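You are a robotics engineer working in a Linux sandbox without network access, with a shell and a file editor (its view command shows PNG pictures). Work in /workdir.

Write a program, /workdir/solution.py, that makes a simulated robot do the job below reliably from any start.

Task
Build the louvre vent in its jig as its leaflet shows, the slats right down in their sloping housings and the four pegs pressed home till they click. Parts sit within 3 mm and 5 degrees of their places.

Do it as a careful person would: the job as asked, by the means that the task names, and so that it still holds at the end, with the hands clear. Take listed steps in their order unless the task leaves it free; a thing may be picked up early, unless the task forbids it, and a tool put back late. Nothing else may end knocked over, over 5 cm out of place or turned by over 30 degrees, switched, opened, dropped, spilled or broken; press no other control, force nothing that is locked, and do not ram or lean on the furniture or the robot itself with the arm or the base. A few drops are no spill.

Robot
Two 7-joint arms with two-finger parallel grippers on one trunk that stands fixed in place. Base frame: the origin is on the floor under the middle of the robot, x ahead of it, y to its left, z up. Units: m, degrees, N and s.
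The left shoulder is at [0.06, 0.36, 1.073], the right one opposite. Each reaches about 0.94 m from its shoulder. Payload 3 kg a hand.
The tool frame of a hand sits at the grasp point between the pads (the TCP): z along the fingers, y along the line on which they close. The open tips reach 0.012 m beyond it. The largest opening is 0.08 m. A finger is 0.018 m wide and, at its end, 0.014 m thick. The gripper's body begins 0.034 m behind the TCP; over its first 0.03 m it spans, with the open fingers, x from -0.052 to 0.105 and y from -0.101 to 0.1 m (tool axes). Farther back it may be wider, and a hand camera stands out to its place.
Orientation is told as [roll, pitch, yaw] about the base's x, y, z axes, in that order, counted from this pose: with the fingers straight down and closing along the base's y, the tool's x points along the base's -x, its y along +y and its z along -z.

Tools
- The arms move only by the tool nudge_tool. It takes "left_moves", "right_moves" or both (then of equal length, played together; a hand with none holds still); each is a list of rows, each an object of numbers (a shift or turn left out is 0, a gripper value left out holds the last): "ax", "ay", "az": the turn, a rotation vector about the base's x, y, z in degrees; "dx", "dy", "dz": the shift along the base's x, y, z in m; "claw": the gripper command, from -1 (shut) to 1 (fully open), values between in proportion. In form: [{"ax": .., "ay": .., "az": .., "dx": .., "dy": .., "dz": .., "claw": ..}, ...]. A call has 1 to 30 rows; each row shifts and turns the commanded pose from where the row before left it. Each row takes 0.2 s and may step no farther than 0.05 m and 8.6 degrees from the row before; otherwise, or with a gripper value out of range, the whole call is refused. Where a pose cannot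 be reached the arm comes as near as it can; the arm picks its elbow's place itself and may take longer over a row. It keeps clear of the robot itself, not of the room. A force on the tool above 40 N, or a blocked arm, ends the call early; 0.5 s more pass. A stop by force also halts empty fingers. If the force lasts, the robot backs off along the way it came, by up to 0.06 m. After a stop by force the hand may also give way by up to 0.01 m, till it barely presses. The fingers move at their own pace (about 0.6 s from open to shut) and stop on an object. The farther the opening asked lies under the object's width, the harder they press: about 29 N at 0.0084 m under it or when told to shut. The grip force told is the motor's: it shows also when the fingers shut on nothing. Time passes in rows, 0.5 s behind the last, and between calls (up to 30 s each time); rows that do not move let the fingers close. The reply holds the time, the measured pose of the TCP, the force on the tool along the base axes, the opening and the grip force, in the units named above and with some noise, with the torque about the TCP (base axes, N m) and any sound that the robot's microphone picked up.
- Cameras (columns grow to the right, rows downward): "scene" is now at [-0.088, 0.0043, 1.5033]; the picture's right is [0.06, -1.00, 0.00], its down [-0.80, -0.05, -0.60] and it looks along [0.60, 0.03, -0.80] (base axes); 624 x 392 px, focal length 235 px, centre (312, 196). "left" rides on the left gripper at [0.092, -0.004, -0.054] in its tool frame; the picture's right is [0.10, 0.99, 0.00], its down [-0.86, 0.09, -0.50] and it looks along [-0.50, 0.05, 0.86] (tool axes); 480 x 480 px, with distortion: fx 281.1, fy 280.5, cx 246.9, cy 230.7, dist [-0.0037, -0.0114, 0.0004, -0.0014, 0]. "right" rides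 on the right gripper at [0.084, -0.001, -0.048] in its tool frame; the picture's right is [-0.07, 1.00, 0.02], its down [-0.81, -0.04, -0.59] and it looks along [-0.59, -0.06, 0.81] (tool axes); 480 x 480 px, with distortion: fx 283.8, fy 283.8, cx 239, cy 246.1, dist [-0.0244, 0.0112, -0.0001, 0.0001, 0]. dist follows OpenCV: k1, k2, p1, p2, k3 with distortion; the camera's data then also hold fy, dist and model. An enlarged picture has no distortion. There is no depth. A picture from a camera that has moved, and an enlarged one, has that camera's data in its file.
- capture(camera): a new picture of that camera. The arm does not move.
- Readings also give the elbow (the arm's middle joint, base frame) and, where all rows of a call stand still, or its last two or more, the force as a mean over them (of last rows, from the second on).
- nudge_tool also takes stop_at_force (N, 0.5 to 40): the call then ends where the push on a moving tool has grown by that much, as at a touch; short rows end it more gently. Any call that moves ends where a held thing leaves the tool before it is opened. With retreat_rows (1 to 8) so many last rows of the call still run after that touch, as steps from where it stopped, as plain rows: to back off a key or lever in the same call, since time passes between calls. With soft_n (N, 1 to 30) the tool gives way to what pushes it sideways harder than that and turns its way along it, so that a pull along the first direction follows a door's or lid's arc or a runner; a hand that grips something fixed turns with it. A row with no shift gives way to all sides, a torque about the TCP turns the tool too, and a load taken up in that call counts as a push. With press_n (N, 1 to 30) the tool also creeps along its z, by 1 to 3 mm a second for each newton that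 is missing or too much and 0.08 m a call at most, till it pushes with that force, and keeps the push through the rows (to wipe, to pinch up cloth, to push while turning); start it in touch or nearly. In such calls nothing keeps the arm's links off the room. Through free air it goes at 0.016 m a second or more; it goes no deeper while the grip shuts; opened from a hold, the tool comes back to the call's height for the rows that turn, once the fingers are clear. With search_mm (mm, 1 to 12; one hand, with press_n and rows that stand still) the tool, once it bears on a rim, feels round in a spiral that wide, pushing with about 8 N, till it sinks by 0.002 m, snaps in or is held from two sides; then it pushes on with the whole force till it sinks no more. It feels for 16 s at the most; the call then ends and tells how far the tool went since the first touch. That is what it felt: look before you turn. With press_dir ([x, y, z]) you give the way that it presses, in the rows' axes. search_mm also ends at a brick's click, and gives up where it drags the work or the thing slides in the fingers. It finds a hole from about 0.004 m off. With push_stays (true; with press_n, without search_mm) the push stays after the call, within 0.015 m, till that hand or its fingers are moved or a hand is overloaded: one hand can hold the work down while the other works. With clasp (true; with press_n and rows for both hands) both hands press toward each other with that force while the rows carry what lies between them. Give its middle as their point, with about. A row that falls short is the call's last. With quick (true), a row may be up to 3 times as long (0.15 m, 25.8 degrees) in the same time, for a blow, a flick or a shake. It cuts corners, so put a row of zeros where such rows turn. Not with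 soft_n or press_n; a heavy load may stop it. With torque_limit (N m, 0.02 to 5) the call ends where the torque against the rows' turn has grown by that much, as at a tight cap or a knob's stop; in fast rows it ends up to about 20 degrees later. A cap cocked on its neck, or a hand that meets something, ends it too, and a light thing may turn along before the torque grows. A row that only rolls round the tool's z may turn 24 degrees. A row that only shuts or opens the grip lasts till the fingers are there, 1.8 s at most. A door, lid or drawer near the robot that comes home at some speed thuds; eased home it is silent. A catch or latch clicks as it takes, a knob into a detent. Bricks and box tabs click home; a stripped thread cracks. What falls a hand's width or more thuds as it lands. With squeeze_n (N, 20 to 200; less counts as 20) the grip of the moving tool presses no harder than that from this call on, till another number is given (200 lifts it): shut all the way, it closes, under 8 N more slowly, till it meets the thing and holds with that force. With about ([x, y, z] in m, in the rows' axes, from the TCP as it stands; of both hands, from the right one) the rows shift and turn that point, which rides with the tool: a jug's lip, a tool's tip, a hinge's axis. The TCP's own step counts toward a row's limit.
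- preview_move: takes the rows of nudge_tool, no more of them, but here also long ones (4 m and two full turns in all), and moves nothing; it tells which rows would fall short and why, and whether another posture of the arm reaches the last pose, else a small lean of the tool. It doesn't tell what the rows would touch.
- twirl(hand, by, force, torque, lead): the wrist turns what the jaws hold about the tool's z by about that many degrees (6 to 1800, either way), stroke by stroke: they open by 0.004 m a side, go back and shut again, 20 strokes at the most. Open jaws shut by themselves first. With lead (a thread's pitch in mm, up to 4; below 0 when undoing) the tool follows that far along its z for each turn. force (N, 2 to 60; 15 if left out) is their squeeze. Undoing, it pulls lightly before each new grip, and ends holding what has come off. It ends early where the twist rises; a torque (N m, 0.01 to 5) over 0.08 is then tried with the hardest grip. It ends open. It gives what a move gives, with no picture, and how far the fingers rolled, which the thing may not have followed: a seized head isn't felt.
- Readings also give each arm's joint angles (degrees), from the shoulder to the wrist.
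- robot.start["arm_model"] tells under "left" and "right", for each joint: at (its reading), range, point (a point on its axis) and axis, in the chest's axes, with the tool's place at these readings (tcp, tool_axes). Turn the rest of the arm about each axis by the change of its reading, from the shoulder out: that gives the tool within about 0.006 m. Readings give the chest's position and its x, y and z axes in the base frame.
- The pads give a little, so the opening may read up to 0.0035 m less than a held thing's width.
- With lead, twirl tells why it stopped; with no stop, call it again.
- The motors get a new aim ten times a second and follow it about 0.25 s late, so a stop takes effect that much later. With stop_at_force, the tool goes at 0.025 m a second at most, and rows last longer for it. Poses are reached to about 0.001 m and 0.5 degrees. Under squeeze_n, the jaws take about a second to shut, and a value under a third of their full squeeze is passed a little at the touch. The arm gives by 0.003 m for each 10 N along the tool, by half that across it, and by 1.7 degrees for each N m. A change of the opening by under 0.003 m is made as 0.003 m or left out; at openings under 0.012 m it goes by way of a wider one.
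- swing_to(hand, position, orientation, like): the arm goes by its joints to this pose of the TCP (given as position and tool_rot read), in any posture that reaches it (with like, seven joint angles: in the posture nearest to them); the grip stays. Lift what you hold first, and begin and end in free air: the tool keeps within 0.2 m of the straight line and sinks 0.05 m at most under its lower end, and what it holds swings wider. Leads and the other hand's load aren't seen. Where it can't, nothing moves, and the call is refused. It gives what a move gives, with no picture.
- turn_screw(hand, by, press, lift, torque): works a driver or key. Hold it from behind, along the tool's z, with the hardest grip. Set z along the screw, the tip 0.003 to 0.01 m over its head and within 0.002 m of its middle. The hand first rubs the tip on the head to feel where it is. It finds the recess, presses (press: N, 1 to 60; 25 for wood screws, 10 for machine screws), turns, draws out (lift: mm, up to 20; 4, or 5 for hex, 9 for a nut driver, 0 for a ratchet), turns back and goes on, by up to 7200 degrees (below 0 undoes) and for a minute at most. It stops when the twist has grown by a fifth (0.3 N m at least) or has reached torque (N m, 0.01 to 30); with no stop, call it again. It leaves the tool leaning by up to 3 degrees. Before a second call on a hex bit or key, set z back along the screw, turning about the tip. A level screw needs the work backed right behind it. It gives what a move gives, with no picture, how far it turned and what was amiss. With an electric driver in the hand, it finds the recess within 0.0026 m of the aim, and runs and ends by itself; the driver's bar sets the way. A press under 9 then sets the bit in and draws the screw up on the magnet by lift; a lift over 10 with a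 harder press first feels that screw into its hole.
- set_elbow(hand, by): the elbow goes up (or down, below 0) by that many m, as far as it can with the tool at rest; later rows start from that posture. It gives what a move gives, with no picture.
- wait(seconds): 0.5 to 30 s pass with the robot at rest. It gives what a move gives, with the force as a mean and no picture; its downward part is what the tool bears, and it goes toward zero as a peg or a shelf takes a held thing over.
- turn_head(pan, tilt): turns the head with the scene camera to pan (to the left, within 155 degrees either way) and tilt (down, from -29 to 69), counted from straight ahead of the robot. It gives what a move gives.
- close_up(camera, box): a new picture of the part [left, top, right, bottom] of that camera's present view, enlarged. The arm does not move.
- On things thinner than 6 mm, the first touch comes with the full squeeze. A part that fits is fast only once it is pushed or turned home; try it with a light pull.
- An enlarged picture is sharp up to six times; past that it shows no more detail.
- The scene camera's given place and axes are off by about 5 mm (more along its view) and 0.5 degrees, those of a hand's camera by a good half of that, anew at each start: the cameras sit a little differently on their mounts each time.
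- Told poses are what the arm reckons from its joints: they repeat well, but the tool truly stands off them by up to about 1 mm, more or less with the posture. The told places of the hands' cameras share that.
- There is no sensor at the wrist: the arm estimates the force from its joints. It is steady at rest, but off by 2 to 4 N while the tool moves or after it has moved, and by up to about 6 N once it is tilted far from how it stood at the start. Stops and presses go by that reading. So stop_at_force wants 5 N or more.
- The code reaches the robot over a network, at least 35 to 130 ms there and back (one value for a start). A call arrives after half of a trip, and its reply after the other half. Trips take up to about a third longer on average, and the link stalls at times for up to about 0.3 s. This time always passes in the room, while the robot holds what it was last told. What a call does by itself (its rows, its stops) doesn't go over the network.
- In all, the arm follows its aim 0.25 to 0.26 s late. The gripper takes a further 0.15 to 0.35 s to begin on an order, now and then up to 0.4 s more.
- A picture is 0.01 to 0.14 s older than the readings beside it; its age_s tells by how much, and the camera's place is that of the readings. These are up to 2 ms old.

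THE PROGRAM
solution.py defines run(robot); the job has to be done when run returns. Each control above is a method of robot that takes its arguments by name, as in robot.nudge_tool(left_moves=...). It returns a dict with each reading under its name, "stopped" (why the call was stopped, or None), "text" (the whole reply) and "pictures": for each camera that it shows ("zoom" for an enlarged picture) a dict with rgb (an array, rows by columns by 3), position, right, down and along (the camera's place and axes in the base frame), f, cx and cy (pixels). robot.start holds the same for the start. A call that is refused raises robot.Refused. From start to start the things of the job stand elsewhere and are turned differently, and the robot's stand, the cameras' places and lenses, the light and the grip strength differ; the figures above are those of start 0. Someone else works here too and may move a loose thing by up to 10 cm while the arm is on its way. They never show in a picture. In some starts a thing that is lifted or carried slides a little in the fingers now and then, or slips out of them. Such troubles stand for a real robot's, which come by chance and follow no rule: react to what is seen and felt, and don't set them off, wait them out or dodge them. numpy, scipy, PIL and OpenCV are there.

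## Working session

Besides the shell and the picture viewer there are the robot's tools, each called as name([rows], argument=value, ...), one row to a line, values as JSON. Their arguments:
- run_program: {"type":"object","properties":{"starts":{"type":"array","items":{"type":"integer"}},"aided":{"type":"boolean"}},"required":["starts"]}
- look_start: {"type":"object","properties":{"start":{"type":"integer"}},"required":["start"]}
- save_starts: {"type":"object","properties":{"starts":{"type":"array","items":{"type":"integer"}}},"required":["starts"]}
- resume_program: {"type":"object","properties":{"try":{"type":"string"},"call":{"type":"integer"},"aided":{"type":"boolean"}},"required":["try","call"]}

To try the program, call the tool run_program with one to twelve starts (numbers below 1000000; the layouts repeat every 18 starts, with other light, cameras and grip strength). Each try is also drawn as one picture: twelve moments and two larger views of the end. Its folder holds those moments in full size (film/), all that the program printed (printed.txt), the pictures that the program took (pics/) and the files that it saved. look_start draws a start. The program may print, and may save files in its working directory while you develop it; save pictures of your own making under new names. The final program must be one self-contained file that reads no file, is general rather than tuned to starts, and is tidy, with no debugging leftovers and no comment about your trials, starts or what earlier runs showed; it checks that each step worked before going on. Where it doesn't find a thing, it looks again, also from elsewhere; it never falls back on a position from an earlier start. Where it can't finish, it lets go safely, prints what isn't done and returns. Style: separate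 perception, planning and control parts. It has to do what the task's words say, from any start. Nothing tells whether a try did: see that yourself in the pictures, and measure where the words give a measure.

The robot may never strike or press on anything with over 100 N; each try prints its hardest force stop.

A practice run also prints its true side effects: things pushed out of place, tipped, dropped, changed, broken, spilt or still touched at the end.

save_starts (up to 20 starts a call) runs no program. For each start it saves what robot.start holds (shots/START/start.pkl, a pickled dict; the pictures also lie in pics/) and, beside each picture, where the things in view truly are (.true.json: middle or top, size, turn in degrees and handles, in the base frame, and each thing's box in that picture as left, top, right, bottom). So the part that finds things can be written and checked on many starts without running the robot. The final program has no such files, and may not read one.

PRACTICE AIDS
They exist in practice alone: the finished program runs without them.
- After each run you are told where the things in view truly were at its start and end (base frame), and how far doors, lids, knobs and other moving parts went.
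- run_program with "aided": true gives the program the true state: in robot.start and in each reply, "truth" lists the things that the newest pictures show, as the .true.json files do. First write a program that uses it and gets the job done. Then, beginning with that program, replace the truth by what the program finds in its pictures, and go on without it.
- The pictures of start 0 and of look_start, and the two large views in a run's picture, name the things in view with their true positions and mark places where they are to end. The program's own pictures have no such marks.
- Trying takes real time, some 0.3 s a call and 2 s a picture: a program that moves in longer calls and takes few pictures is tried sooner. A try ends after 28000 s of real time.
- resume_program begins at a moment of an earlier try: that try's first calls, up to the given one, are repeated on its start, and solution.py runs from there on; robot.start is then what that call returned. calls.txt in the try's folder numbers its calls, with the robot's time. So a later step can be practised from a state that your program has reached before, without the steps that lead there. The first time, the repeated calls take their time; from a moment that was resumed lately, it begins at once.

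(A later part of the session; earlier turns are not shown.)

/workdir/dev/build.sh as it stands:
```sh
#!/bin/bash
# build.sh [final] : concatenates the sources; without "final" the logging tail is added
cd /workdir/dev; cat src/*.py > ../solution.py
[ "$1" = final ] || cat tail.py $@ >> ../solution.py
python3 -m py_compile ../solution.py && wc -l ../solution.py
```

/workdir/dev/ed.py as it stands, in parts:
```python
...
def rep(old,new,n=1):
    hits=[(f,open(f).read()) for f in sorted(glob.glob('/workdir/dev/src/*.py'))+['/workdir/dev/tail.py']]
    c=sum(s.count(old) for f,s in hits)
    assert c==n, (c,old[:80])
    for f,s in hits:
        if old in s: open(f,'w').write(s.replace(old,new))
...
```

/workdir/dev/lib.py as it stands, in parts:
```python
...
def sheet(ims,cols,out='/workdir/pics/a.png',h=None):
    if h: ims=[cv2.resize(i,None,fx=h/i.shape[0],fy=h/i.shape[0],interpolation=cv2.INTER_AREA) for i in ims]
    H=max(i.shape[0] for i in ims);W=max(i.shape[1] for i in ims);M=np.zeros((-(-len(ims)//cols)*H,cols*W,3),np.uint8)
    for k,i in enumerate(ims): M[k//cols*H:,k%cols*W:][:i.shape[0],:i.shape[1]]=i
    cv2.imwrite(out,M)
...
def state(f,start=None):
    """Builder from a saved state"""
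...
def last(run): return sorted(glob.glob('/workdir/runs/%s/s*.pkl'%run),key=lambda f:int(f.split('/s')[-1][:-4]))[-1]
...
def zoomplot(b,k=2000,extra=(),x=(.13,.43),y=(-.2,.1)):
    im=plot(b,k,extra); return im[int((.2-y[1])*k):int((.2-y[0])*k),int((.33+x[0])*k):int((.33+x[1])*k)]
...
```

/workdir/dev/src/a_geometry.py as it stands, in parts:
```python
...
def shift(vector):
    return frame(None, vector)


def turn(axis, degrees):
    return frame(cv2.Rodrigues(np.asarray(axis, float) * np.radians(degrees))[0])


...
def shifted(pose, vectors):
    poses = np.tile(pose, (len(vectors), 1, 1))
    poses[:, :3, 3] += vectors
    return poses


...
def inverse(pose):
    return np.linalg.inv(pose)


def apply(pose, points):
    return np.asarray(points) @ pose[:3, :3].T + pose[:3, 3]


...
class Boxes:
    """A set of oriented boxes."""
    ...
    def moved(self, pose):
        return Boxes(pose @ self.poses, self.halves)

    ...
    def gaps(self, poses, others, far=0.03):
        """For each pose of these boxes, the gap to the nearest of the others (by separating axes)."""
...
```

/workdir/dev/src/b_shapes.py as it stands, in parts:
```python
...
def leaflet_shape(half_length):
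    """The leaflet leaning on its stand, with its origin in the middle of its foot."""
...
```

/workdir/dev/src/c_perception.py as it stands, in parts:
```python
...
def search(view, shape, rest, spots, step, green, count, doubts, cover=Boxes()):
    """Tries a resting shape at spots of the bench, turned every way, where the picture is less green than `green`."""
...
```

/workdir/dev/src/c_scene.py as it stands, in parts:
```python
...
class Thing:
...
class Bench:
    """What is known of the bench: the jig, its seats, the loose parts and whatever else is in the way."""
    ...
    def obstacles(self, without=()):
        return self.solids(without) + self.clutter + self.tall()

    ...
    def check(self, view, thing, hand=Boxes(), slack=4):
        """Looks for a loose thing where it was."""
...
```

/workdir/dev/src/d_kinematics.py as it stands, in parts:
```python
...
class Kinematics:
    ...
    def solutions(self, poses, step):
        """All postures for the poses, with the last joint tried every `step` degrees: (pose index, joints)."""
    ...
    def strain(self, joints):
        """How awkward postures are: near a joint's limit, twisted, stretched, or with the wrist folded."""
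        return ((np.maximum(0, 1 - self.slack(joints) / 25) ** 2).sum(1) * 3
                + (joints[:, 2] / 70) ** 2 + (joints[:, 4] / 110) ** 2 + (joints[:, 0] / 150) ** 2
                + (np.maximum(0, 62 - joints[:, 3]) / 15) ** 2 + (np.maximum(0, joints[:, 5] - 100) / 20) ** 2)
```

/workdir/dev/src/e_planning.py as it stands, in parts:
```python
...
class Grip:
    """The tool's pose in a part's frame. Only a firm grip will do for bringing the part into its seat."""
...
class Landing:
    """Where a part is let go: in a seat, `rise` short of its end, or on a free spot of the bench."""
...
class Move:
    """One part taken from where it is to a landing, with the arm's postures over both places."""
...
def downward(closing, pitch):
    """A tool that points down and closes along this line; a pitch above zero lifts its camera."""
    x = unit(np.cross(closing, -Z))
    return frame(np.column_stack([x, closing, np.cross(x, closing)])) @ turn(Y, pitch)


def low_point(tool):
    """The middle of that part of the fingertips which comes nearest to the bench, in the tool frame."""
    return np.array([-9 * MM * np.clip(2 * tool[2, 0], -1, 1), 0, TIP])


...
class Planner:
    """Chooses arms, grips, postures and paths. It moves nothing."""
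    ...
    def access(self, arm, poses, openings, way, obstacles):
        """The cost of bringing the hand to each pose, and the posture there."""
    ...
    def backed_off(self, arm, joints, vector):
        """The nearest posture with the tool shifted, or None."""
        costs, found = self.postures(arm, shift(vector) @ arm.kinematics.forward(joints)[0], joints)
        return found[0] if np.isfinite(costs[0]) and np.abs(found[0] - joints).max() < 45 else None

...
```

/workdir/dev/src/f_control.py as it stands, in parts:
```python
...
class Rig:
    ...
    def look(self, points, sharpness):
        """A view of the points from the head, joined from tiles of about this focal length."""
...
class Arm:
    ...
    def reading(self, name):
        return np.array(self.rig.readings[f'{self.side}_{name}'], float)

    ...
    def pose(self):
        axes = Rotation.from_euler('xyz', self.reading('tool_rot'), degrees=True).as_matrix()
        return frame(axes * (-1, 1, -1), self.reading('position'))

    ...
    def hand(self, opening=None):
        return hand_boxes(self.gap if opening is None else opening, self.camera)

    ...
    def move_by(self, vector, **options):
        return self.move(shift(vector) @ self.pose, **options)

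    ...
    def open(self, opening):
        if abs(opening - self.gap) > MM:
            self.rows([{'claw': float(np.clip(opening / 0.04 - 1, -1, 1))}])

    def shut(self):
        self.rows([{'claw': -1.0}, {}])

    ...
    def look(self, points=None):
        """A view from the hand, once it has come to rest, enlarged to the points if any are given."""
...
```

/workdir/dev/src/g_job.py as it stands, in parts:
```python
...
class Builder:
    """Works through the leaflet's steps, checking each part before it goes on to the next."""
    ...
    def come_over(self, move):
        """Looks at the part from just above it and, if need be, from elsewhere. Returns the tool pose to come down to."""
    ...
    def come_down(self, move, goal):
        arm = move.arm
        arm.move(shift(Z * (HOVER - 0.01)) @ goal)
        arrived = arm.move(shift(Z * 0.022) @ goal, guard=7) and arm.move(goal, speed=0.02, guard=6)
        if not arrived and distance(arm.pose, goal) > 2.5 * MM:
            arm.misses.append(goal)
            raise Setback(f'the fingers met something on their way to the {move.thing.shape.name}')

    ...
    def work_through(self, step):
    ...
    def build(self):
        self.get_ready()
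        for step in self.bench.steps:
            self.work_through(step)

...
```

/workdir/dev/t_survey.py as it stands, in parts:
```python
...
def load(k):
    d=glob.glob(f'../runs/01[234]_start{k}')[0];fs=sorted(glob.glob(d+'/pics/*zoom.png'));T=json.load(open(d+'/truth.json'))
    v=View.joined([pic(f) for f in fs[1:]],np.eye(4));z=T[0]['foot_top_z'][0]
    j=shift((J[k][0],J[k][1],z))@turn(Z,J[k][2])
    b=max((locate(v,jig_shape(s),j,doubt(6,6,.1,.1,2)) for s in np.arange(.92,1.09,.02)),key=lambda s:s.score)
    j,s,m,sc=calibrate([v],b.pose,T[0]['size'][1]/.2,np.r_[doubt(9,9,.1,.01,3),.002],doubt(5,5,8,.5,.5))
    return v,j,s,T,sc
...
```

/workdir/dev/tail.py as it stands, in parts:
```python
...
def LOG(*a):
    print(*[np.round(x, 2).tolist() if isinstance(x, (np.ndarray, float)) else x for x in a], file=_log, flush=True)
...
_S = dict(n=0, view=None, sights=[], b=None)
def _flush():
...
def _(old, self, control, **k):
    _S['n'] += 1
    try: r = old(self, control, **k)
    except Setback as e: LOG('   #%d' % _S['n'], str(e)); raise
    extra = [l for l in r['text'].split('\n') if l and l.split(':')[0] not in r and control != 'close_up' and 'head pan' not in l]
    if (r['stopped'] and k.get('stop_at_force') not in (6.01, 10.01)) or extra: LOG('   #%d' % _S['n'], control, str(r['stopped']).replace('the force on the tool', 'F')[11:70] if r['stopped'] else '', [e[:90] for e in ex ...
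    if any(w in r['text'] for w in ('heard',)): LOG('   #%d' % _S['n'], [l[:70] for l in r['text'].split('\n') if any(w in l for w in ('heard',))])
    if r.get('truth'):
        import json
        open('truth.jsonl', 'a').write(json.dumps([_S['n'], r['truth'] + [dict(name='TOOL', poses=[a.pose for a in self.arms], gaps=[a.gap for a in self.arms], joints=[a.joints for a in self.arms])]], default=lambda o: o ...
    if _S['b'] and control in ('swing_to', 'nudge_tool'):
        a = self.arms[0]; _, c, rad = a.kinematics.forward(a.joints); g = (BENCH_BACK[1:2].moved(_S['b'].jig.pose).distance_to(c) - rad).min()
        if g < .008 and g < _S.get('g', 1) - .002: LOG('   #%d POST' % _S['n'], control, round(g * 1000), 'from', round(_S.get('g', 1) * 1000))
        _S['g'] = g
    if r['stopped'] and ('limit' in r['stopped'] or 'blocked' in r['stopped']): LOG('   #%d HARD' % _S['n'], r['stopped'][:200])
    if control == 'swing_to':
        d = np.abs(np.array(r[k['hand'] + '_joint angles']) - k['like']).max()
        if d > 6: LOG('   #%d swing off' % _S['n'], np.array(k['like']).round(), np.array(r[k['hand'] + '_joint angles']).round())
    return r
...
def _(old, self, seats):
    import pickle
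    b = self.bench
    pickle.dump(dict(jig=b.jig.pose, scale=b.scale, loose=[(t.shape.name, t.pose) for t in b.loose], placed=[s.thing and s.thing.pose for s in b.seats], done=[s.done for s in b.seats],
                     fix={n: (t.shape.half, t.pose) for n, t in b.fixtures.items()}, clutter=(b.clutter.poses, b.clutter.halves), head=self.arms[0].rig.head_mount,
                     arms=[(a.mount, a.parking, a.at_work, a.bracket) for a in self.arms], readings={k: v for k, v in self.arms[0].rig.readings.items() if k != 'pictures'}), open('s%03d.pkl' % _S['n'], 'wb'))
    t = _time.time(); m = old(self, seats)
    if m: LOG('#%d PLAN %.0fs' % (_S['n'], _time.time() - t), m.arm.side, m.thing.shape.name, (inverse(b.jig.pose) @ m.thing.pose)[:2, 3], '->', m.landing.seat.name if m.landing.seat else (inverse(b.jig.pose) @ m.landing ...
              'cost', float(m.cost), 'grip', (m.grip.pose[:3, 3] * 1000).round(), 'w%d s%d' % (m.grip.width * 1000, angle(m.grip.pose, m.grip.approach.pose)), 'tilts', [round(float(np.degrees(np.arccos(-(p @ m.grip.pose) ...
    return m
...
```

```bash
cd /workdir && W=190 dev/L 5 'PLAN|SETBACK| take |heard|nudge' | sed -n '/^#4[89][0-9] PLAN/,/#731/p'; W=190 dev/L 7 'PLAN|SETBACK|nudge' | tail -32;  dev/R <<'E'
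sheet([V('029_start12',268)[:, :],V('029_start12',275),V('029_start5',731),V('029_start5',751)],2,h=560)
E
```

```text
#489 PLAN 9s right peg [0.17 -0.16] -> back right peg cost 3.96 grip [-7 0 23] w14 s0 tilts [15 70] rise 24
 #499 take 0.92 [0.4 -0.2 0.2 0.2 -0.1 0] gap 12.9
   #524 ['heard: snap']
#528 PLAN 15s right peg [0.25 -0.17] -> [0.16 -0.17] cost 7.26 grip [-11 -3 9] w8 s14 tilts [27 28] rise 0
   #535 nudge_tool row 6 (right hand): F changed by as much as was asked; the  []
 #537 take 0.93 [0.3 -0.5 -0.3 0.1 -0.3 0] gap 12.5
#555 PLAN 9s left peg [0.16 -0.17] -> back left peg cost 2.82 grip [-7 0 19] w14 s0 tilts [15 69] rise 18
 #568 take 0.84 [0.5 -0.8 0.2 0.1 0 0] gap 12.9
   #592 ['heard: snap']
#596 PLAN 9s left peg [0.32 -0.03] -> [0.04 -0.17] cost 8.56 grip [-10 0 21] w14 s43 tilts [24 24] rise 0
 #605 take 0.93 [0 -0.9 0.2 -0.6 -0.1 0.1] gap 16.8
#619 PLAN 6s right peg [0.03 -0.16] -> front right peg cost 1.75 grip [-7 0 19] w14 s0 tilts [15 69] rise 18
 #628 take 0.9 [-0.3 0.1 0 -0.2 0 0] gap 12.9
   #654 ['heard: snap']
#658 PLAN 38s right peg [0.27 -0.13] -> [0.21 -0.17] cost 10.38 grip [-20 7 1] w0 s0 tilts [38 38] rise 0
#671 PLAN 32s right peg [0.26 -0.14] -> [0.2 -0.16] cost 10.25 grip [-20 7 1] w0 s0 tilts [38 38] rise 0
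#684 PLAN 33s right peg [0.25 -0.14] -> [0.18 -0.15] cost 8.89 grip [-20 7 1] w0 s0 tilts [38 38] rise 0
#697 PLAN 31s right peg [0.24 -0.14] -> [0.16 -0.15] cost 9.32 grip [-20 5 -3] w0 s0 tilts [28 28] rise 0
#710 PLAN 6s right peg [0.22 -0.14] -> [0.08 -0.17] cost 10.25 grip [-15 -4 19] w14 s56 tilts [30 30] rise 0
 #719 take 0.88 [0.2 -0.6 -0.4 0.5 0.1 0] gap 49.5
#719 SETBACK the fingers did not get the peg
#731 SETBACK there is no way to bring a part to the front left peg
#289 PLAN 0s left slat [-0.12 -0.15] -> slat 1 cost 1.26 grip [-34 0 18] w8 s0 tilts [12 41] rise 3
#343 PLAN 1s left rail [-0.23 -0.18] -> back rail cost 4.4 grip [0 0 23] w22 s0 tilts [0 4] rise 17
   #352 nudge_tool row 4 (left hand): the held thing left the tool; the comman []
#352 SETBACK the rail did not come up freely
#360 PLAN 1s right rail [0.07 -0.18] -> back rail cost 3.06 grip [0 0 23] w22 s0 tilts [0 4] rise 17
#395 PLAN 0s right rail [-0.25 -0.21] -> [-0.26 -0.2] cost 3.86 grip [-77 -8 10] w20 s0 tilts [24 90] rise 0
   #410 nudge_tool row 6 (right hand): F changed by as much as was asked; the  []
#418 PLAN 1s left rail [-0.26 -0.2] -> front rail cost 1.37 grip [0 0 23] w22 s0 tilts [0 0] rise 16
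#463 PLAN 9s right peg [0.22 -0.17] -> [-0.14 -0.17] cost 4.59 grip [-7 0 18] w14 s0 tilts [15 15] rise 0
   #479 nudge_tool row 7 (right hand): F changed by as much as was asked; the  []
#481 PLAN 8s left peg [-0.14 -0.17] -> back right peg cost 3.45 grip [-7 0 23] w14 s0 tilts [15 70] rise 25
#522 PLAN 8s right peg [0.14 -0.13] -> [-0.02 -0.17] cost 4.87 grip [-5 0 17] w14 s14 tilts [1 1] rise 0
#546 PLAN 10s right peg [-0.02 -0.17] -> back left peg cost 2.27 grip [-8 0 21] w14 s0 tilts [42 42] rise 18
#584 PLAN 7s right peg [0.08 -0.14] -> [-0.08 -0.17] cost 2.83 grip [-9 -2 1] w51 s0 tilts [16 16] rise 0
#605 PLAN 6s right peg [-0.08 -0.17] -> front right peg cost 1.6 grip [-8 0 20] w14 s0 tilts [30 54] rise 18
#644 SETBACK there is no way to bring a part to the front left peg
#654 SETBACK there is no way to bring a part to the front left peg
#661 PLAN 2s left peg [0.26 -0.02] -> [0.1 -0.17] cost 9.81 grip [-10 -2 19] w14 s43 tilts [33 33] rise 0
#668 SETBACK the peg is not where it was seen
#678 PLAN 2s left peg [0.26 -0.02] -> [0.1 -0.17] cost 9.87 grip [-10 -2 19] w14 s43 tilts [33 33] rise 0
#685 SETBACK the peg is not where it was seen
#695 PLAN 2s left peg [0.16 -0.02] -> [0.04 -0.17] cost 4.46 grip [-9 1 -3] w8 s14 tilts [8 8] rise 0
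#702 SETBACK the peg is not where it was seen
#759 PLAN 46s left peg [0.16 0.06] -> [0.19 0] cost 8.65 grip [-19 -15 -2] w0 s0 tilts [12 12] rise 0
#769 SETBACK the peg is not where it was seen
#777 PLAN 2s left peg [0.16 -0.02] -> [0.04 -0.17] cost 4.46 grip [-9 1 -3] w8 s14 tilts [8 8] rise 0
#784 SETBACK the peg is not where it was seen
#794 PLAN 2s left peg [0.26 0.02] -> [0.1 -0.17] cost 8.45 grip [-11 -5 10] w8 s28 tilts [26 26] rise 0
#802 SETBACK the peg is not where it was seen
#867 SETBACK there is no way to bring a part to the front left peg
#874 PLAN 3s left peg [0.26 0.02] -> [0.1 -0.17] cost 8.56 grip [-11 -5 10] w8 s28 tilts [26 26] rise 0
#882 SETBACK the peg is not where it was seen
```

View /workdir/pics/a.png

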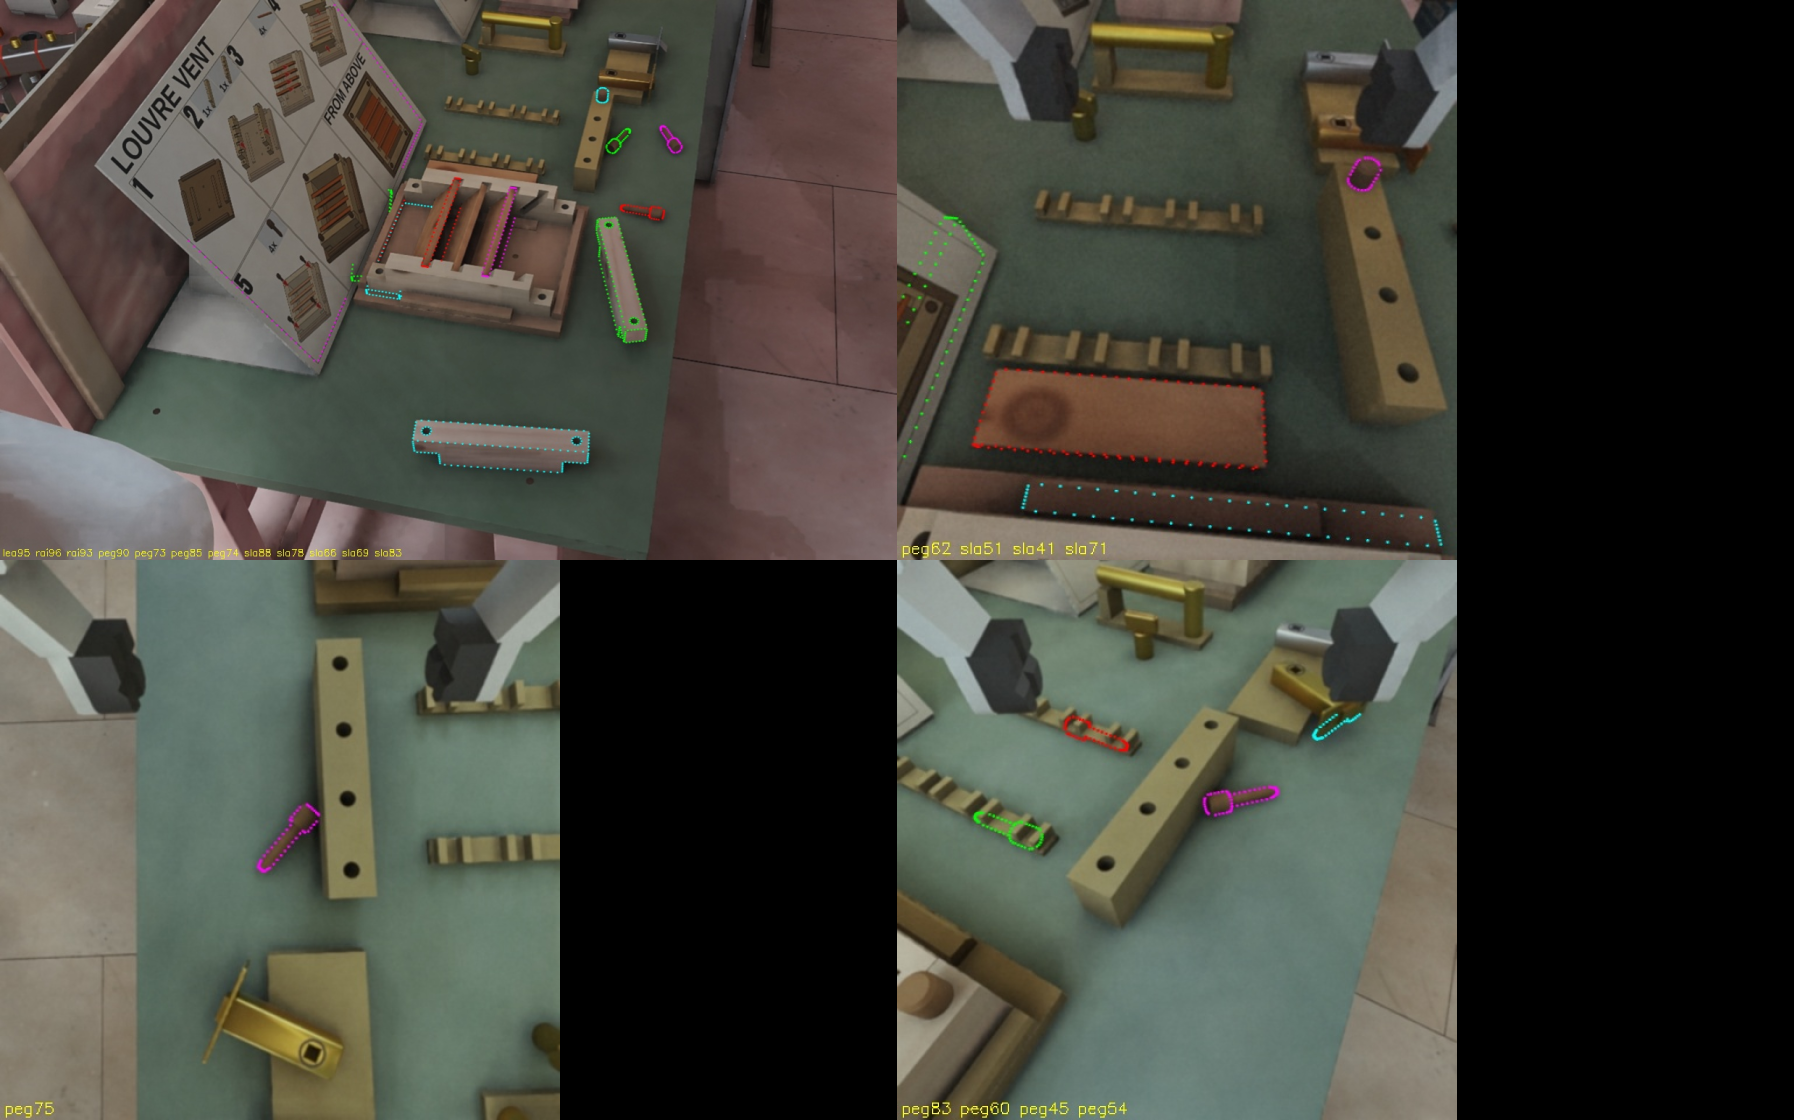

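```bash
cd /workdir && dev/R <<'E'
b=state(last('029_start7'));a=b.arms[0];K=a.kinematics;P=b.planner
print(K.upper,K.fore,K.hand,K.limits.T,K.shoulder)
z=b.bench.jig.pose[2,3]+.012
for yaw,name in ((0,'cam toward robot?'),(180,'other'),(90,'roll'),(-90,'roll')):
  o=[]
  for tilt in (0,10,20,30,40,50,60,70):
    rs=np.arange(.7,1.1,.004);d=turn(Z,-22)[:3,0]
    R=turn(np.cross(Z,d),-tilt)@turn(Z,yaw)@downward(np.cross(Z,d),0)
    poses=shifted(R,[(*(K.shoulder+d*r)[:2],z) for r in rs])
    i,j=K.solutions(poses,3);s=K.strain(j)
    o.append('%d: %d/%d'%(tilt,rs[i].max()*1000 if len(i) else 0,rs[i[s<9]].max()*1000 if (s<9).any() else 0))
  print(yaw,(R[:3,0]).round(1),o)
print(np.hypot(.867-.06,.36-.016))
E
ls runs/029_start5/v7[01]*; W=190 dev/L 7 'take_in' | tail -45 | awk '{printf "%s %s%s; ",$1,$5,$6}'
```

```text
[ 0.083 -0.     0.316] [-0.082 -0.     0.384] [-0.088 -0.     0.207] [[-164.  -99. -164.    6. -164.  -33. -209.]
 [ 164.   99.  164.  174.  164.  179.  119.]] [0.06  0.36  1.073]
0 [-0.3  0.1 -0.9] ['0: 792/792', '10: 824/824', '20: 848/848', '30: 864/864', '40: 876/876', '50: 872/872', '60: 856/856', '70: 0/0']
180 [ 0.3 -0.1  0.9] ['0: 792/792', '10: 824/824', '20: 848/848', '30: 864/864', '40: 876/876', '50: 872/872', '60: 856/856', '70: 0/0']
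90 [-0.4 -0.9 -0. ] ['0: 792/792', '10: 824/824', '20: 848/848', '30: 864/864', '40: 876/876', '50: 872/872', '60: 856/856', '70: 0/0']
-90 [ 0.4  0.9 -0. ] ['0: 792/792', '10: 824/824', '20: 848/848', '30: 864/864', '40: 876/876', '50: 872/872', '60: 856/856', '70: 0/0']
0.8772599386726831
runs/029_start5/v700.jpg
runs/029_start5/v710.jpg
runs/029_start5/v713.jpg
/workdir/runs/029_start7 ; #49 {}; #360 {}; #418 {}; #463 {}; #546 {}; #605 {}; #644 {}; #651 {}; #654 {}; #661 {}; #678 {}; #695 {}; #712 {'peg':1}; #715 {'peg':1}; #722 {'peg':1}; #729 {'peg':1}; #733 {'peg':1}; #737 {'peg':1}; #741 {'peg':1}; #745 {'peg':1}; #752 {'peg':1}; #759 {}; #777 {}; #794 {}; #812 {'peg':1}; #815 {'peg':1}; #820 {'peg':1}; #827 {'peg':1}; #831 {'peg':1}; #835 {'peg':1}; #839 {'peg':1}; #843 {'peg':1}; #850 {'peg':1}; #855 {'peg':1}; #859 {'peg':1}; #863 {'peg':1}; #867 {'peg':1}; #874 {}; 
```

```bash
cd /workdir && ls runs/029_start7/ | grep -E '6[3-5]' | tr '\n' ' '; dev/R <<'E'
b=state(S('029_start7',644))
b5=state(S('029_start5',710))
sheet([V('029_start7',644),zoomplot(b,3000,x=(.18,.36),y=(-.14,.02)),V('029_start5',713),V('029_start7',661)],4,h=440)
E
```

```text
s463.pkl s641.pkl s644.pkl s651.pkl s654.pkl v065.jpg v165.jpg v363.jpg v463.jpg v563.jpg v632.jpg v641.jpg v644.jpg v651.jpg v654.jpg v665.jpg v863.jpg 
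```

View /workdir/pics/a.png

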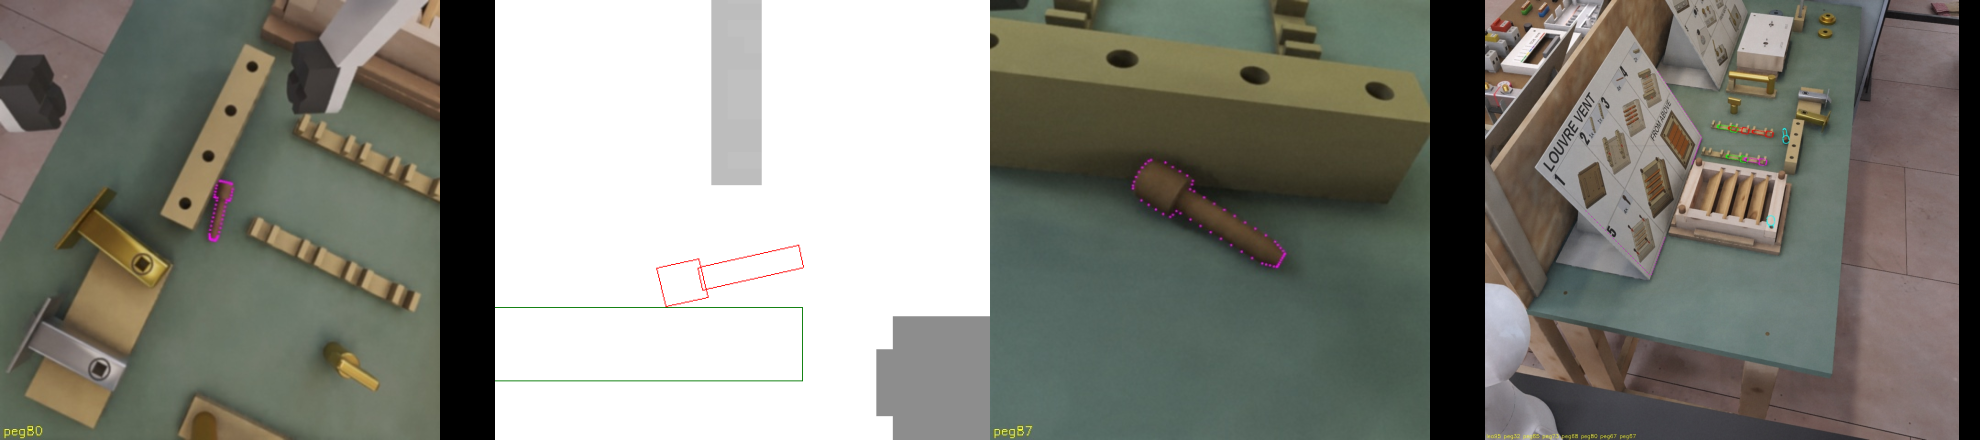

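```bash
cd /workdir && sed -n '640,646p' runs/029_start7/calls.txt | cut -c1-120; grep -c . runs/029_start7/calls.txt; tail -2 runs/029_start7/log.txt; grep -c refused runs/029_start*/log.txt; cat dev/src/c_perception.py; cat dev/ed.py; python3 -c "import mujoco" 2>&1; nproc
```

```text
640 979.2 s wait
641 979.3 s close_up
642 1010.2 s swing_to
643 1011.4 s wait
644 1011.5 s close_up
645 1046.4 s swing_to
646 1046.5 s close_up
886
#882 SETBACK the peg is not where it was seen
end 1586s real
runs/029_start10/log.txt:2
runs/029_start11/log.txt:0
runs/029_start12/log.txt:0
runs/029_start14/log.txt:0
runs/029_start5/log.txt:3
runs/029_start7/log.txt:0
# ======================================================================================================
# Perception
# ======================================================================================================

class View:
    """An undistorted picture with its camera; `mount` corrects the place that was told for the camera."""

    BINS = 8

    def __init__(self, picture, mount=np.eye(4)):
        axes = Rotation.from_matrix(np.transpose([picture['right'], picture['down'], picture['along']]))
        self.told = frame(axes.as_matrix(), picture['position'])
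        self.pose = self.told @ mount
        self.f, self.centre = picture['f'], np.array([picture['cx'], picture['cy']]) - 0.5
        self.image = cv2.GaussianBlur(np.asarray(picture['rgb'], np.float32), (0, 0), 0.7)
        self.size = np.array(self.image.shape[1::-1])

    @classmethod
    def joined(cls, pictures, mount):
        """One view from enlarged tiles of a camera at rest."""
        first = pictures[0]
        height, width = first['rgb'].shape[:2]
        centres = np.array([(p['cx'], p['cy']) for p in pictures])
        cx, cy = centres.max(0)
        size = np.ceil(np.ptp(centres, axis=0)).astype(int) + (width, height)
        canvas = np.zeros((size[1], size[0], 3), np.uint8)
        for tile in pictures:
            move = np.array([[1, 0, cx - tile['cx']], [0, 1, cy - tile['cy']]])
            cv2.warpAffine(np.ascontiguousarray(tile['rgb']), move, tuple(size), canvas,
                           cv2.INTER_LINEAR, cv2.BORDER_TRANSPARENT)
        return cls({**first, 'rgb': canvas, 'cx': cx, 'cy': cy}, mount)

    @property
    def eye(self):
        return self.pose[:3, 3]

    def project(self, points):
        local = (points - self.eye) @ self.pose[:3, :3]
        return self.centre + self.f * local[..., :2] / np.maximum(local[..., 2:], 1e-3)

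    def contains(self, pixels, border=0):
        return ((pixels >= border) & (pixels <= self.size - 1 - border)).all(-1)

    def sample(self, layer, points):
        """The values of a layer of the picture at points of the room; nan where they are out of view."""
        pixels = self.project(points)
        nearest = np.clip(np.rint(pixels), 0, self.size - 1).astype(int)
        return np.where(self.contains(pixels), layer[nearest[..., 1], nearest[..., 0]], np.nan)

    def pixel_size(self, point):
        return np.linalg.norm(point - self.eye) / self.f

    @cached_property
    def greenness(self):
        smooth = cv2.GaussianBlur(self.image, (0, 0), 1.0) + 8
        return np.log(smooth[..., 1] / smooth[..., 0])

    @cached_property
    def gradient(self):
        """Strength and direction of the colour gradient."""
        dx, dy = (cv2.Sobel(self.image, cv2.CV_32F, *order, scale=1 / 8) for order in ((1, 0), (0, 1)))
        xx, yy, xy = (np.einsum('ijk,ijk->ij', a, b) for a, b in ((dx, dx), (dy, dy), (dx, dy)))
        return np.sqrt(np.hypot(xx - yy, 2 * xy)), np.arctan2(2 * xy, xx - yy) / 2

    @cached_property
    def grain(self):
        """The gradient that noise and texture alone give."""
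        strength = self.gradient[0][::3, ::3]
        return max(0.35, float(np.percentile(strength[strength > 0], 35)))

    @cached_property
    def edge_distance(self):
        """For each direction, the distance in pixels to the nearest edge that runs that way."""
        strength, direction = self.gradient
        level = np.minimum(strength / self.grain, 300) * 100
        edges = cv2.Canny((level * np.cos(direction)).astype(np.int16), (level * np.sin(direction)).astype(np.int16),
                          350, 650, L2gradient=True) > 0
        rows, columns = np.nonzero(edges)
        running = (direction[rows, columns] / np.pi + 0.5) * self.BINS
        layers = np.ones((self.BINS,) + edges.shape, np.uint8)
        for spill in (-0.3, 0.3):
            layers[np.rint(running + spill).astype(int) % self.BINS, rows, columns] = 0
        return np.stack([cv2.distanceTransform(layer, cv2.DIST_L2, 3) for layer in layers])

    def edges_across(self, pixels, normals, reach):
        """Looks along each normal: the offsets of the gradient's peaks, and how clear they are (0 for no peak)."""
        steps = np.arange(-reach - 1, reach + 1.01, 0.5)
        along = normals[:, ::-1] * (1, -1)
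        profile = 0
        for aside in (-1.6, -0.8, 0, 0.8, 1.6):
            grid = ((pixels + along * aside)[:, None] + normals[:, None] * steps[:, None]).astype(np.float32)
            profile = profile + cv2.remap(self.image, grid, None, cv2.INTER_CUBIC, None, cv2.BORDER_REPLICATE) / 5
        slope = np.linalg.norm(profile[:, 2:] - profile[:, :-2], axis=2) / self.grain
        before, here, after = slope[:, :-2], slope[:, 1:-1], slope[:, 2:]
        offsets = steps[2:-2] + 0.25 * np.clip((before - after) / (before - 2 * here + after - 1e-6), -1, 1)
        return offsets, (here > before) * (here >= after) * np.clip((here - 2) / 4, 0, 1)


@dataclass
class Sighting:
    """A shape fitted to a view: `score` is the share of its edges that were found where they belong."""
    shape: Shape
    pose: np.ndarray
    score: float = 0.0
    shown: np.ndarray = ()


def best_of(sightings):
    return max(sightings, key=lambda seen: seen.score)


def doubt(x, y, z, tilt, spin):
    """How far a pose may be off: three shifts in mm, its tilt and its turn about z in degrees."""
    return np.r_[np.multiply((x, y, z), MM), np.radians((tilt, tilt, spin))]


def shown_edges(view, shape, pose, cover):
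    """Indices of the edge points that the view should show, with the boxes of `cover` in the way."""
    eye = apply(inverse(pose), view.eye)
    end_on = np.abs(dot(shape.directions, unit(eye - shape.points))) > 0.96
    shown = np.flatnonzero(shape.facing(eye) & ~end_on & view.contains(view.project(apply(pose, shape.points)), 4))
    shown = shown[~shape.core.hide(shape.points[shown], eye)]
    return shown[~cover.hide(apply(pose, shape.points[shown]), view.eye)]


def rough_scores(view, shape, chosen, poses, tolerance):
    """For many poses: how near the chosen edge points come to edges of the picture, from 0 to 1."""
    points, directions = shape.points[chosen].T.astype(np.float32), shape.directions[chosen].T.astype(np.float32)
    scores = []
    for batch in np.array_split(inverse(view.pose) @ poses, len(poses) // 1000 + 1):
        axes, origins = batch[:, :3, :3].astype(np.float32), batch[:, :3, 3:].astype(np.float32)
        x, y, depth = (axes @ points + origins).transpose(1, 0, 2)
        dx, dy, dz = (axes @ directions).transpose(1, 0, 2)
        x, y = x / depth, y / depth
        running = np.rint(np.arctan2(dy - y * dz, dx - x * dz) * (View.BINS / np.pi)).astype(int) % View.BINS
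        column, row = (np.clip(v * view.f + (view.centre[i] + 0.5), 0, view.size[i] - 1).astype(int)
                       for i, v in enumerate((x, y)))
        near = np.maximum(0, 1 - view.edge_distance[running, row, column] * np.abs(depth) / (view.f * tolerance))
        facing = shape.facing(-(axes * origins).sum(1), chosen)
        scores.append((near * facing).sum(1) / (facing.sum(1) + 2))
    return np.concatenate(scores)


def thinned(indices, count):
    return indices[np.unique(np.linspace(0, len(indices) - 1, count).astype(int))]


def edge_misfit(view, shape, pose, shown, width):
    """Per edge point: pixels to the picture's edge, weight of that match, and pixels gained per m of its motion."""
    local = apply(inverse(view.pose) @ pose, shape.points[shown])
    directions = shape.directions[shown] @ (pose[:3, :3].T @ view.pose[:3, :3])
    rays = local[:, :2] / local[:, 2:]
    normals = unit(directions[:, :2] - rays * directions[:, 2:])[:, ::-1] * (1, -1)
    offsets, clarity = view.edges_across(rays * view.f + view.centre, normals, np.ceil(width))
    quality = clarity * np.maximum(0, 1 - (offsets / width) ** 2) ** 2
    best = np.arange(len(shown)), quality.argmax(1)
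    gain = np.column_stack([normals, -dot(normals, rays)]) * view.f / local[:, 2:]
    return offsets[best], quality[best], gain @ view.pose[:3, :3].T


def motion_gain(gain, points, about):
    """Pixels gained per unit of a twist in the frame `about`."""
    gain = gain @ about[:3, :3]
    return np.hstack([gain, np.cross(apply(inverse(about), points), gain)])


def locate(view, shape, guess, doubts, cover=Boxes(), about=None, tolerance=0.7 * MM):
    """Fits a shape near a guessed pose. The doubts count in the frame `about` (upright at the guess, if left out)."""
    about = shift(guess[:3, 3]) if about is None else about
    carried = inverse(about) @ guess
    shown = shown_edges(view, shape, guess, cover)
    if len(shown) < 8:
        return Sighting(shape, guess)
    pixel = view.pixel_size(apply(guess, shape.points[shown].mean(0)))
    lever = np.linalg.norm(apply(carried, shape.points[shown])[:, :2], axis=1).mean()
    state, spread = np.zeros(6), 2 * doubts[[0, 1, 5]] * (1, 1, lever)
    while spread.max() > 2 * pixel:
        step = max(spread.max() / 5, pixel)
        grid = np.stack(np.meshgrid(*(np.arange(-n, n + 1) * step for n in np.rint(spread / step))), -1)
        grid = grid.reshape(-1, 3) / (1, 1, lever) + state[[0, 1, 5]]
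        scores = rough_scores(view, shape, thinned(shown, 90), about @ planar(grid) @ carried, 1.2 * step + 1.5 * pixel)
        state[[0, 1, 5]] = grid[np.argmax(scores - 0.004 * ((grid / doubts[[0, 1, 5]]) ** 2).sum(1))]
        spread = np.minimum(spread, 1.5 * step)
    for width in (5, 4, 3, 2.2, 1.6, 1.6):
        pose = about @ twist(state) @ carried
        shown = shown_edges(view, shape, pose, cover) if width in (5, 2.2) else shown
        if len(shown) < 8:
            return Sighting(shape, guess)
        width = max(width, tolerance / pixel)
        misfit, weight, gain = edge_misfit(view, shape, pose, shown, width)
        rows = motion_gain(gain, apply(pose, shape.points[shown]), about @ shift(state[:3])) * doubts
        weighted = rows.T * weight / (0.4 * width) ** 2
        state += doubts * np.linalg.solve(weighted @ rows + np.eye(6), weighted @ misfit - state / doubts)
    return Sighting(shape, about @ twist(state) @ carried, weight.sum() / (len(shown) + 3), shown)


def distinct(poses, scores, count, gap, period):
    """Indices of the best poses that differ from one another."""
    order, chosen = np.argsort(-scores)[:3000], []
    while len(order) and len(chosen) < count:
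        best = poses[order[0]]
        chosen.append(order[0])
        alike = (np.einsum('ijk,jk->i', poses[order, :3, :3], best[:3, :3]) - 1) / 2
        order = order[(np.linalg.norm(poses[order, :3, 3] - best[:3, 3], axis=1) > gap)
                      | ((alike if period == 360 else np.abs(alike)) < 0.9)]
    return chosen


def search(view, shape, rest, spots, step, green, count, doubts, cover=Boxes()):
    """Tries a resting shape at spots of the bench, turned every way, where the picture is less green than `green`."""
    middles, sizes = shape.solid.poses[:, :3, 3], shape.solid.halves
    longest = np.eye(3)[shape.half.argmax()]
    spine = np.vstack([middles + k * longest * sizes for k in (0, -0.8, 0.8, -0.4, 0.4)])
    spots = spots[view.sample(view.greenness, spots + rest[:3, 3]) < green]
    poses = []
    for degrees in np.arange(0, shape.period, np.degrees(1.3 * step / shape.half.max())):
        turned = turn(Z, degrees) @ rest
        wooden = view.sample(view.greenness, spots[:, None] + apply(turned, thinned(spine, 10))) < green
        poses.append(shifted(turned, spots[wooden.mean(1) > 0.75]))
    poses = np.concatenate(poses)
    if not len(poses):
        return []
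    edges = np.arange(len(shape.points))
    if (shape.kinds[:, 1] == 2).all():
        edges = thinned(edges[(shape.normals @ rest[2, :3]).max(1) > -0.1], 110)
    scores = rough_scores(view, shape, edges, poses, step + 1.5 * view.pixel_size(spots.mean(0)))
    return [locate(view, shape, poses[i], doubts, cover) for i in distinct(poses, scores, count, 2.2 * step, shape.period)]


def calibrate(views, jig, scale, doubts, mount_doubts):
    """Fits the jig's pose and scale (seven doubts) and the camera's mount to views of one camera.

    Returns the pose, the scale, the mount and the middling score of the views.
    """
    sigma = np.r_[doubts, mount_doubts, np.tile(doubt(0.35, 0.35, 0.35, 0.05, 0.05), len(views))]
    state, owns = np.zeros(len(sigma)), [slice(13 + 6 * i, 19 + 6 * i) for i in range(len(views))]
    for slack, heights in ((6, range(-20, 21, 5)), (4, (-4, 0, 4)), (2, (0,)), (1, (0,))):
        shape, pose = jig_shape(scale * (1 + state[6])), jig @ twist(state[:6])
        matrix, pull, sightings = np.eye(len(sigma)), -state / sigma, []
        for view, own in zip(views, owns):
            view.pose = view.told @ twist(state[7:13] + state[own])
            spread = doubt(slack * 1.5, slack * 1.5, slack, slack / 12, slack / 5)
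            sightings.append(best_of(locate(view, shape, shift(Z * h * MM) @ pose, spread) for h in heights))
        for view, own, seen in zip(views, owns, sightings):
            if seen.score < max(0.35, best_of(sightings).score - 0.17):
                continue
            misfit, weight, gain = edge_misfit(view, shape, seen.pose, seen.shown, 2.0)
            points = apply(pose, shape.points[seen.shown])
            misfit += dot(gain, apply(seen.pose, shape.points[seen.shown]) - points)
            rows = np.zeros((len(points), len(sigma)))
            rows[:, :6], rows[:, 6] = motion_gain(gain, points, pose), dot(gain, points - pose[:3, 3])
            rows[:, 7:13] = rows[:, own] = -motion_gain(gain, points, view.pose)
            weighted = (rows * sigma).T * weight / 0.7 ** 2
            matrix, pull = matrix + weighted @ (rows * sigma), pull + weighted @ misfit
        state += sigma * np.linalg.solve(matrix, pull)
    return jig @ twist(state[:6]), scale * (1 + state[6]), twist(state[7:13]), np.median([s.score for s in sightings])


import glob
def rep(old,new,n=1):
    hits=[(f,open(f).read()) for f in sorted(glob.glob('/workdir/dev/src/*.py'))+['/workdir/dev/tail.py']]
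    c=sum(s.count(old) for f,s in hits)
    assert c==n, (c,old[:80])
    for f,s in hits:
        if old in s: open(f,'w').write(s.replace(old,new))
def between(a,b,new):
    """replace from the start of a up to the start of b"""
    for f in sorted(glob.glob('/workdir/dev/src/*.py'))+['/workdir/dev/tail.py']:
        s=open(f).read()
        if a in s:
            assert s.count(a)==1,a
            i=s.index(a); j=s.index(b,i+1) if b else len(s)
            open(f,'w').write(s[:i]+new+s[j:]); return
    raise KeyError(a)
2
```

```bash
cd /workdir && grep -n refused runs/029_start5/log.txt | cut -c1-150; grep -c . runs/029_start5/calls.txt; sed -n '656,659p' runs/029_start5/calls.txt; cat > dev/RS <<'E'
#!/usr/bin/env python3
# RS run n [test.py] : builds solution.py for resume_program at call n (state sNNN.pkl); test.py may define test(b)
import sys,re,pickle,base64,zlib,subprocess,numpy as np
run,n=sys.argv[1],int(sys.argv[2])
st=pickle.load(open('/workdir/shots/%d/start.pkl'%(int(re.search(r'start(\d+)',run).group(1))%18),'rb'))
st={k:st[k] for k in st if k!='truth'}
for p in st['pictures'].values(): p['rgb']=np.zeros_like(p['rgb'])
s=pickle.load(open('/workdir/runs/%s/s%03d.pkl'%(run,n),'rb'))
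if 'start' in s:
    st={**s['start'],'pictures':{k:{**p,'rgb':st['pictures'][k]['rgb']} for k,p in s['start']['pictures'].items()}}
blob=base64.b64encode(zlib.compress(pickle.dumps((st,s))))
open('/tmp/rs.py','w').write('''
def test(b):
    for step in b.bench.steps: b.work_through(step)
def run(robot):
    import pickle,base64,zlib
    st,s=pickle.loads(zlib.decompress(base64.b64decode(%r)))
    class Proxy:
        start=st
        def __getattr__(self,k): return getattr(robot,k)
    b=Builder(Proxy()); b.rig.readings.update(s['readings']); b.rig.readings.update(robot.start); b.rig.head_mount=s['head']
    for a,(m,p,w,br) in zip(b.arms,s['arms']): a.mount,a.parking,a.at_work,a.bracket=m,p,w,br
    B=b.bench=Bench(s['jig'],s['scale']); sh={x.shape.name:x.shape for x in B.seats}
    B.loose=[Thing(sh[n],p) for n,p in s['loose']]
    for x,p,d in zip(B.seats,s['placed'],s['done']):
        x.thing=None if p is None else Thing(x.shape,p); x.done=d
    for n,(h,p) in s['fix'].items(): B.fixtures[n]=Thing(leaflet_shape(h[0]/MM) if n=='leaflet' else globals()[n+'_shape'](s['scale']),p)
    B.clutter=Boxes(*s['clutter']); B.relief=s.get('relief',np.nan); b.planner=Planner(B,b.arms); _S['n']=%d; _S['b']=B
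    try: test(b)
    except Setback as e: print('Stopped',e)
    finally: _flush()
    print('left',sum(not x.done for x in B.seats))
'''%(blob,n)+(open(sys.argv[3]).read() if len(sys.argv)>3 else ''))
subprocess.run(['/workdir/dev/build.sh','/tmp/rs.py'])
E
chmod +x dev/RS; cd dev; python3 - <<'E'
from ed import *
rep("head=self.arms[0].rig.head_mount,","head=self.arms[0].rig.head_mount, relief=b.relief,\n                     start={k: {c: {x: y for x, y in p.items() if x != 'rgb'} for c, p in v.items()} if k == 'pictures' else v for k, v in self.arms[0].rig.robot.start.items()},")
E
```

```text
111:   #538 swing_to was refused: it found no way there; nothing moved
112:   #539 swing_to was refused: it found no way there; nothing moved
113:   #542 swing_to was refused: it found no way there; nothing moved
847
656 1071.2 s swing_to
657 1072.4 s wait
658 1072.5 s close_up
659 1074.3 s nudge_tool
```

```bash
cd /workdir && sed -n '535,545p;650,656p' runs/029_start5/calls.txt | cut -c1-60 | tr '\n' ';'; cat >> dev/RS <<'E'
import os
print('call',n-sum(int(m)<n for m in re.findall(r'#(\d+) \w+ was refused',open('/workdir/runs/%s/log.txt'%run).read())) if run<'030' else n)
E
cd dev; python3 - <<'E'
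from ed import *
rep("except Setback as e: LOG('   #%d' % _S['n'], str(e)); raise","except Setback as e: LOG('   #%d' % _S['n'], str(e)); _S['n'] -= 1; raise")
E
```

```text
535 812.9 s nudge_tool;536 814.4 s nudge_tool;537 817.8 s nudge_tool;538 820.3 s swing_to;539 822.6 s swing_to;540 825.0 s swing_to;541 827.3 s swing_to;542 828.5 s wait;543 828.6 s close_up;544 829.8 s nudge_tool;545 832.5 s nudge_tool;650 1032.7 s nudge_tool;651 1034.9 s nudge_tool;652 1036.3 s nudge_tool;653 1037.9 s nudge_tool;654 1039.1 s wait;655 1039.2 s close_up;656 1071.2 s swing_to;
```

```bash
cd /workdir && cat > /tmp/x1.py <<'E'
def plan(b,MODE):
    B,P=b.bench,b.planner; peg=B.loose[0]; u=peg.shape.unit; blk=B.fixtures['block'].pose
    side=np.sign((inverse(blk)@peg.pose)[1,3]); n=-side*blk[:3,1]; back=-B.jig.pose[:3,0]
    head=apply(peg.pose,Z*18*u); obst=B.obstacles([peg]); best=[]
    bear=-Z if MODE=='top' else n
    for arm in b.arms:
        tools=[];par=[]
        for yaw,pitch,roll,off in itertools.product(range(-40,41,10),(12,20,24,28,33,38,45),(0,6,12),(0,6,10) if MODE=='top' else (-4,0,4)):
            t=turn(np.cross(n,Z),roll)@turn(Z,yaw)@downward(B.jig.pose[:3,1],pitch)
            if MODE=='top': spot=head+Z*.02-n*off*MM
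            else: spot=head-n*.04+back*off*MM; spot[2]=B.jig.pose[2,3]+2.5*MM
            tools.append(shift(spot)@t@shift(-low_point(t)));par.append((yaw,pitch,roll,off))
        tools=np.array(tools)
        for _ in range(6):
            g=arm.hand(0.).gaps(tools,peg.shape.core.moved(peg.pose)); tools[:,:3,3]+=np.outer(g-1.5*MM,bear)
        c,j=P.access(arm,tools,0.,Z,obst); par=np.array(par); c=c+(par[:,1]/40)**2+(np.abs(par[:,2]-6)/6 if MODE=='top' else par[:,2]/6)+np.abs(par[:,3])/10
        i=c.argmin(); best.append((c[i],arm,tools[i],j[i])); print(arm.side,np.isfinite(c).sum(),c[i],par[i])
    c,arm,tool,j=min(best,key=lambda x:x[0]); over=P.backed_off(arm,j,Z*HOVER)
    return Move(c,arm,peg,Grip(inverse(peg.pose)@tool,0.),Landing(peg.pose,Z),over,over),bear,back
def test(b):
    m,bear,back=plan(b,MODE); arm=m.arm
    goal=b.come_over(m); arm.shut(); b.come_down(m,shift(-bear*2*MM)@goal); f0=arm.reading('wrist_force')
    print(arm.move_by(bear*9*MM,speed=.004,guard=5),(arm.pose-goal)[:3,3]*1000,arm.reading('wrist_force')-f0)
    for k in range(4):
        print(arm.move_by(back*.017,speed=.015,guard=14),(arm.pose-goal)[:3,3].round(4)*1000,arm.reading('wrist_force')-f0)
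    arm.move_by(-bear*4*MM); arm.move_by(Z*HOVER); arm.open(WIDE); b.bench.check(arm.look(),m.thing)
E
(echo "MODE='top'"; cat /tmp/x1.py) > /tmp/x.py; dev/RS 029_start7 644 /tmp/x.py; dev/R <<'E'
exec(open('/tmp/x1.py').read())
for f in (S('029_start7',644),S('029_start5',658),S('029_start5',731)):
  for M in ('top','side'):
    try: plan(state(f),M)
    except Exception as e: print(e)
E
```

```text
2331 ../solution.py
call 644
left 0 inf [-40  12   0   0]
right 0 inf [-40  12   0   0]
left 0 inf [-40  12   0  -4]
right 0 inf [-40  12   0  -4]
left 0 inf [-40  12   0   0]
right 0 inf [-40  12   0   0]
left 0 inf [-40  12   0  -4]
right 0 inf [-40  12   0  -4]
left 0 inf [-40  12   0   0]
right 0 inf [-40  12   0   0]
left 0 inf [-40  12   0  -4]
right 0 inf [-40  12   0  -4]
```

```bash
cd /workdir && sed -i 's/downward(B.jig.pose\[:3,1\],pitch)/downward(-B.jig.pose[:3,1],pitch)/' /tmp/x1.py; (echo "MODE='top'"; cat /tmp/x1.py) > /tmp/x.py; dev/RS 029_start7 644 /tmp/x.py; dev/R <<'E'
exec(open('/tmp/x1.py').read())
for f in (S('029_start7',644),S('029_start5',658),S('029_start5',731)):
  for M in ('top','side'):
    try: plan(state(f),M)
    except Exception as e: print(e)
E
```

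```text
2331 ../solution.py
call 644
left 62 3.958982772343331 [-20  33   6  10]
right 0 inf [-40  12   0   0]
left 76 3.8627552582920255 [ 0 28  6  4]
right 0 inf [-40  12   0  -4]
left 129 3.073720787426196 [ 0 33  6 10]
right 183 1.8979063364230546 [20 33  6  6]
left 35 5.645181667736621 [-30  20   0   4]
right 173 2.635995588115257 [20 28  6  0]
left 97 3.7815013829508635 [10 33  6 10]
right 132 2.6017629468643846 [20 33  6 10]
left 97 2.667055874063126 [-30  20   0   4]
right 255 1.6091845092565211 [10 24  6  0]
```

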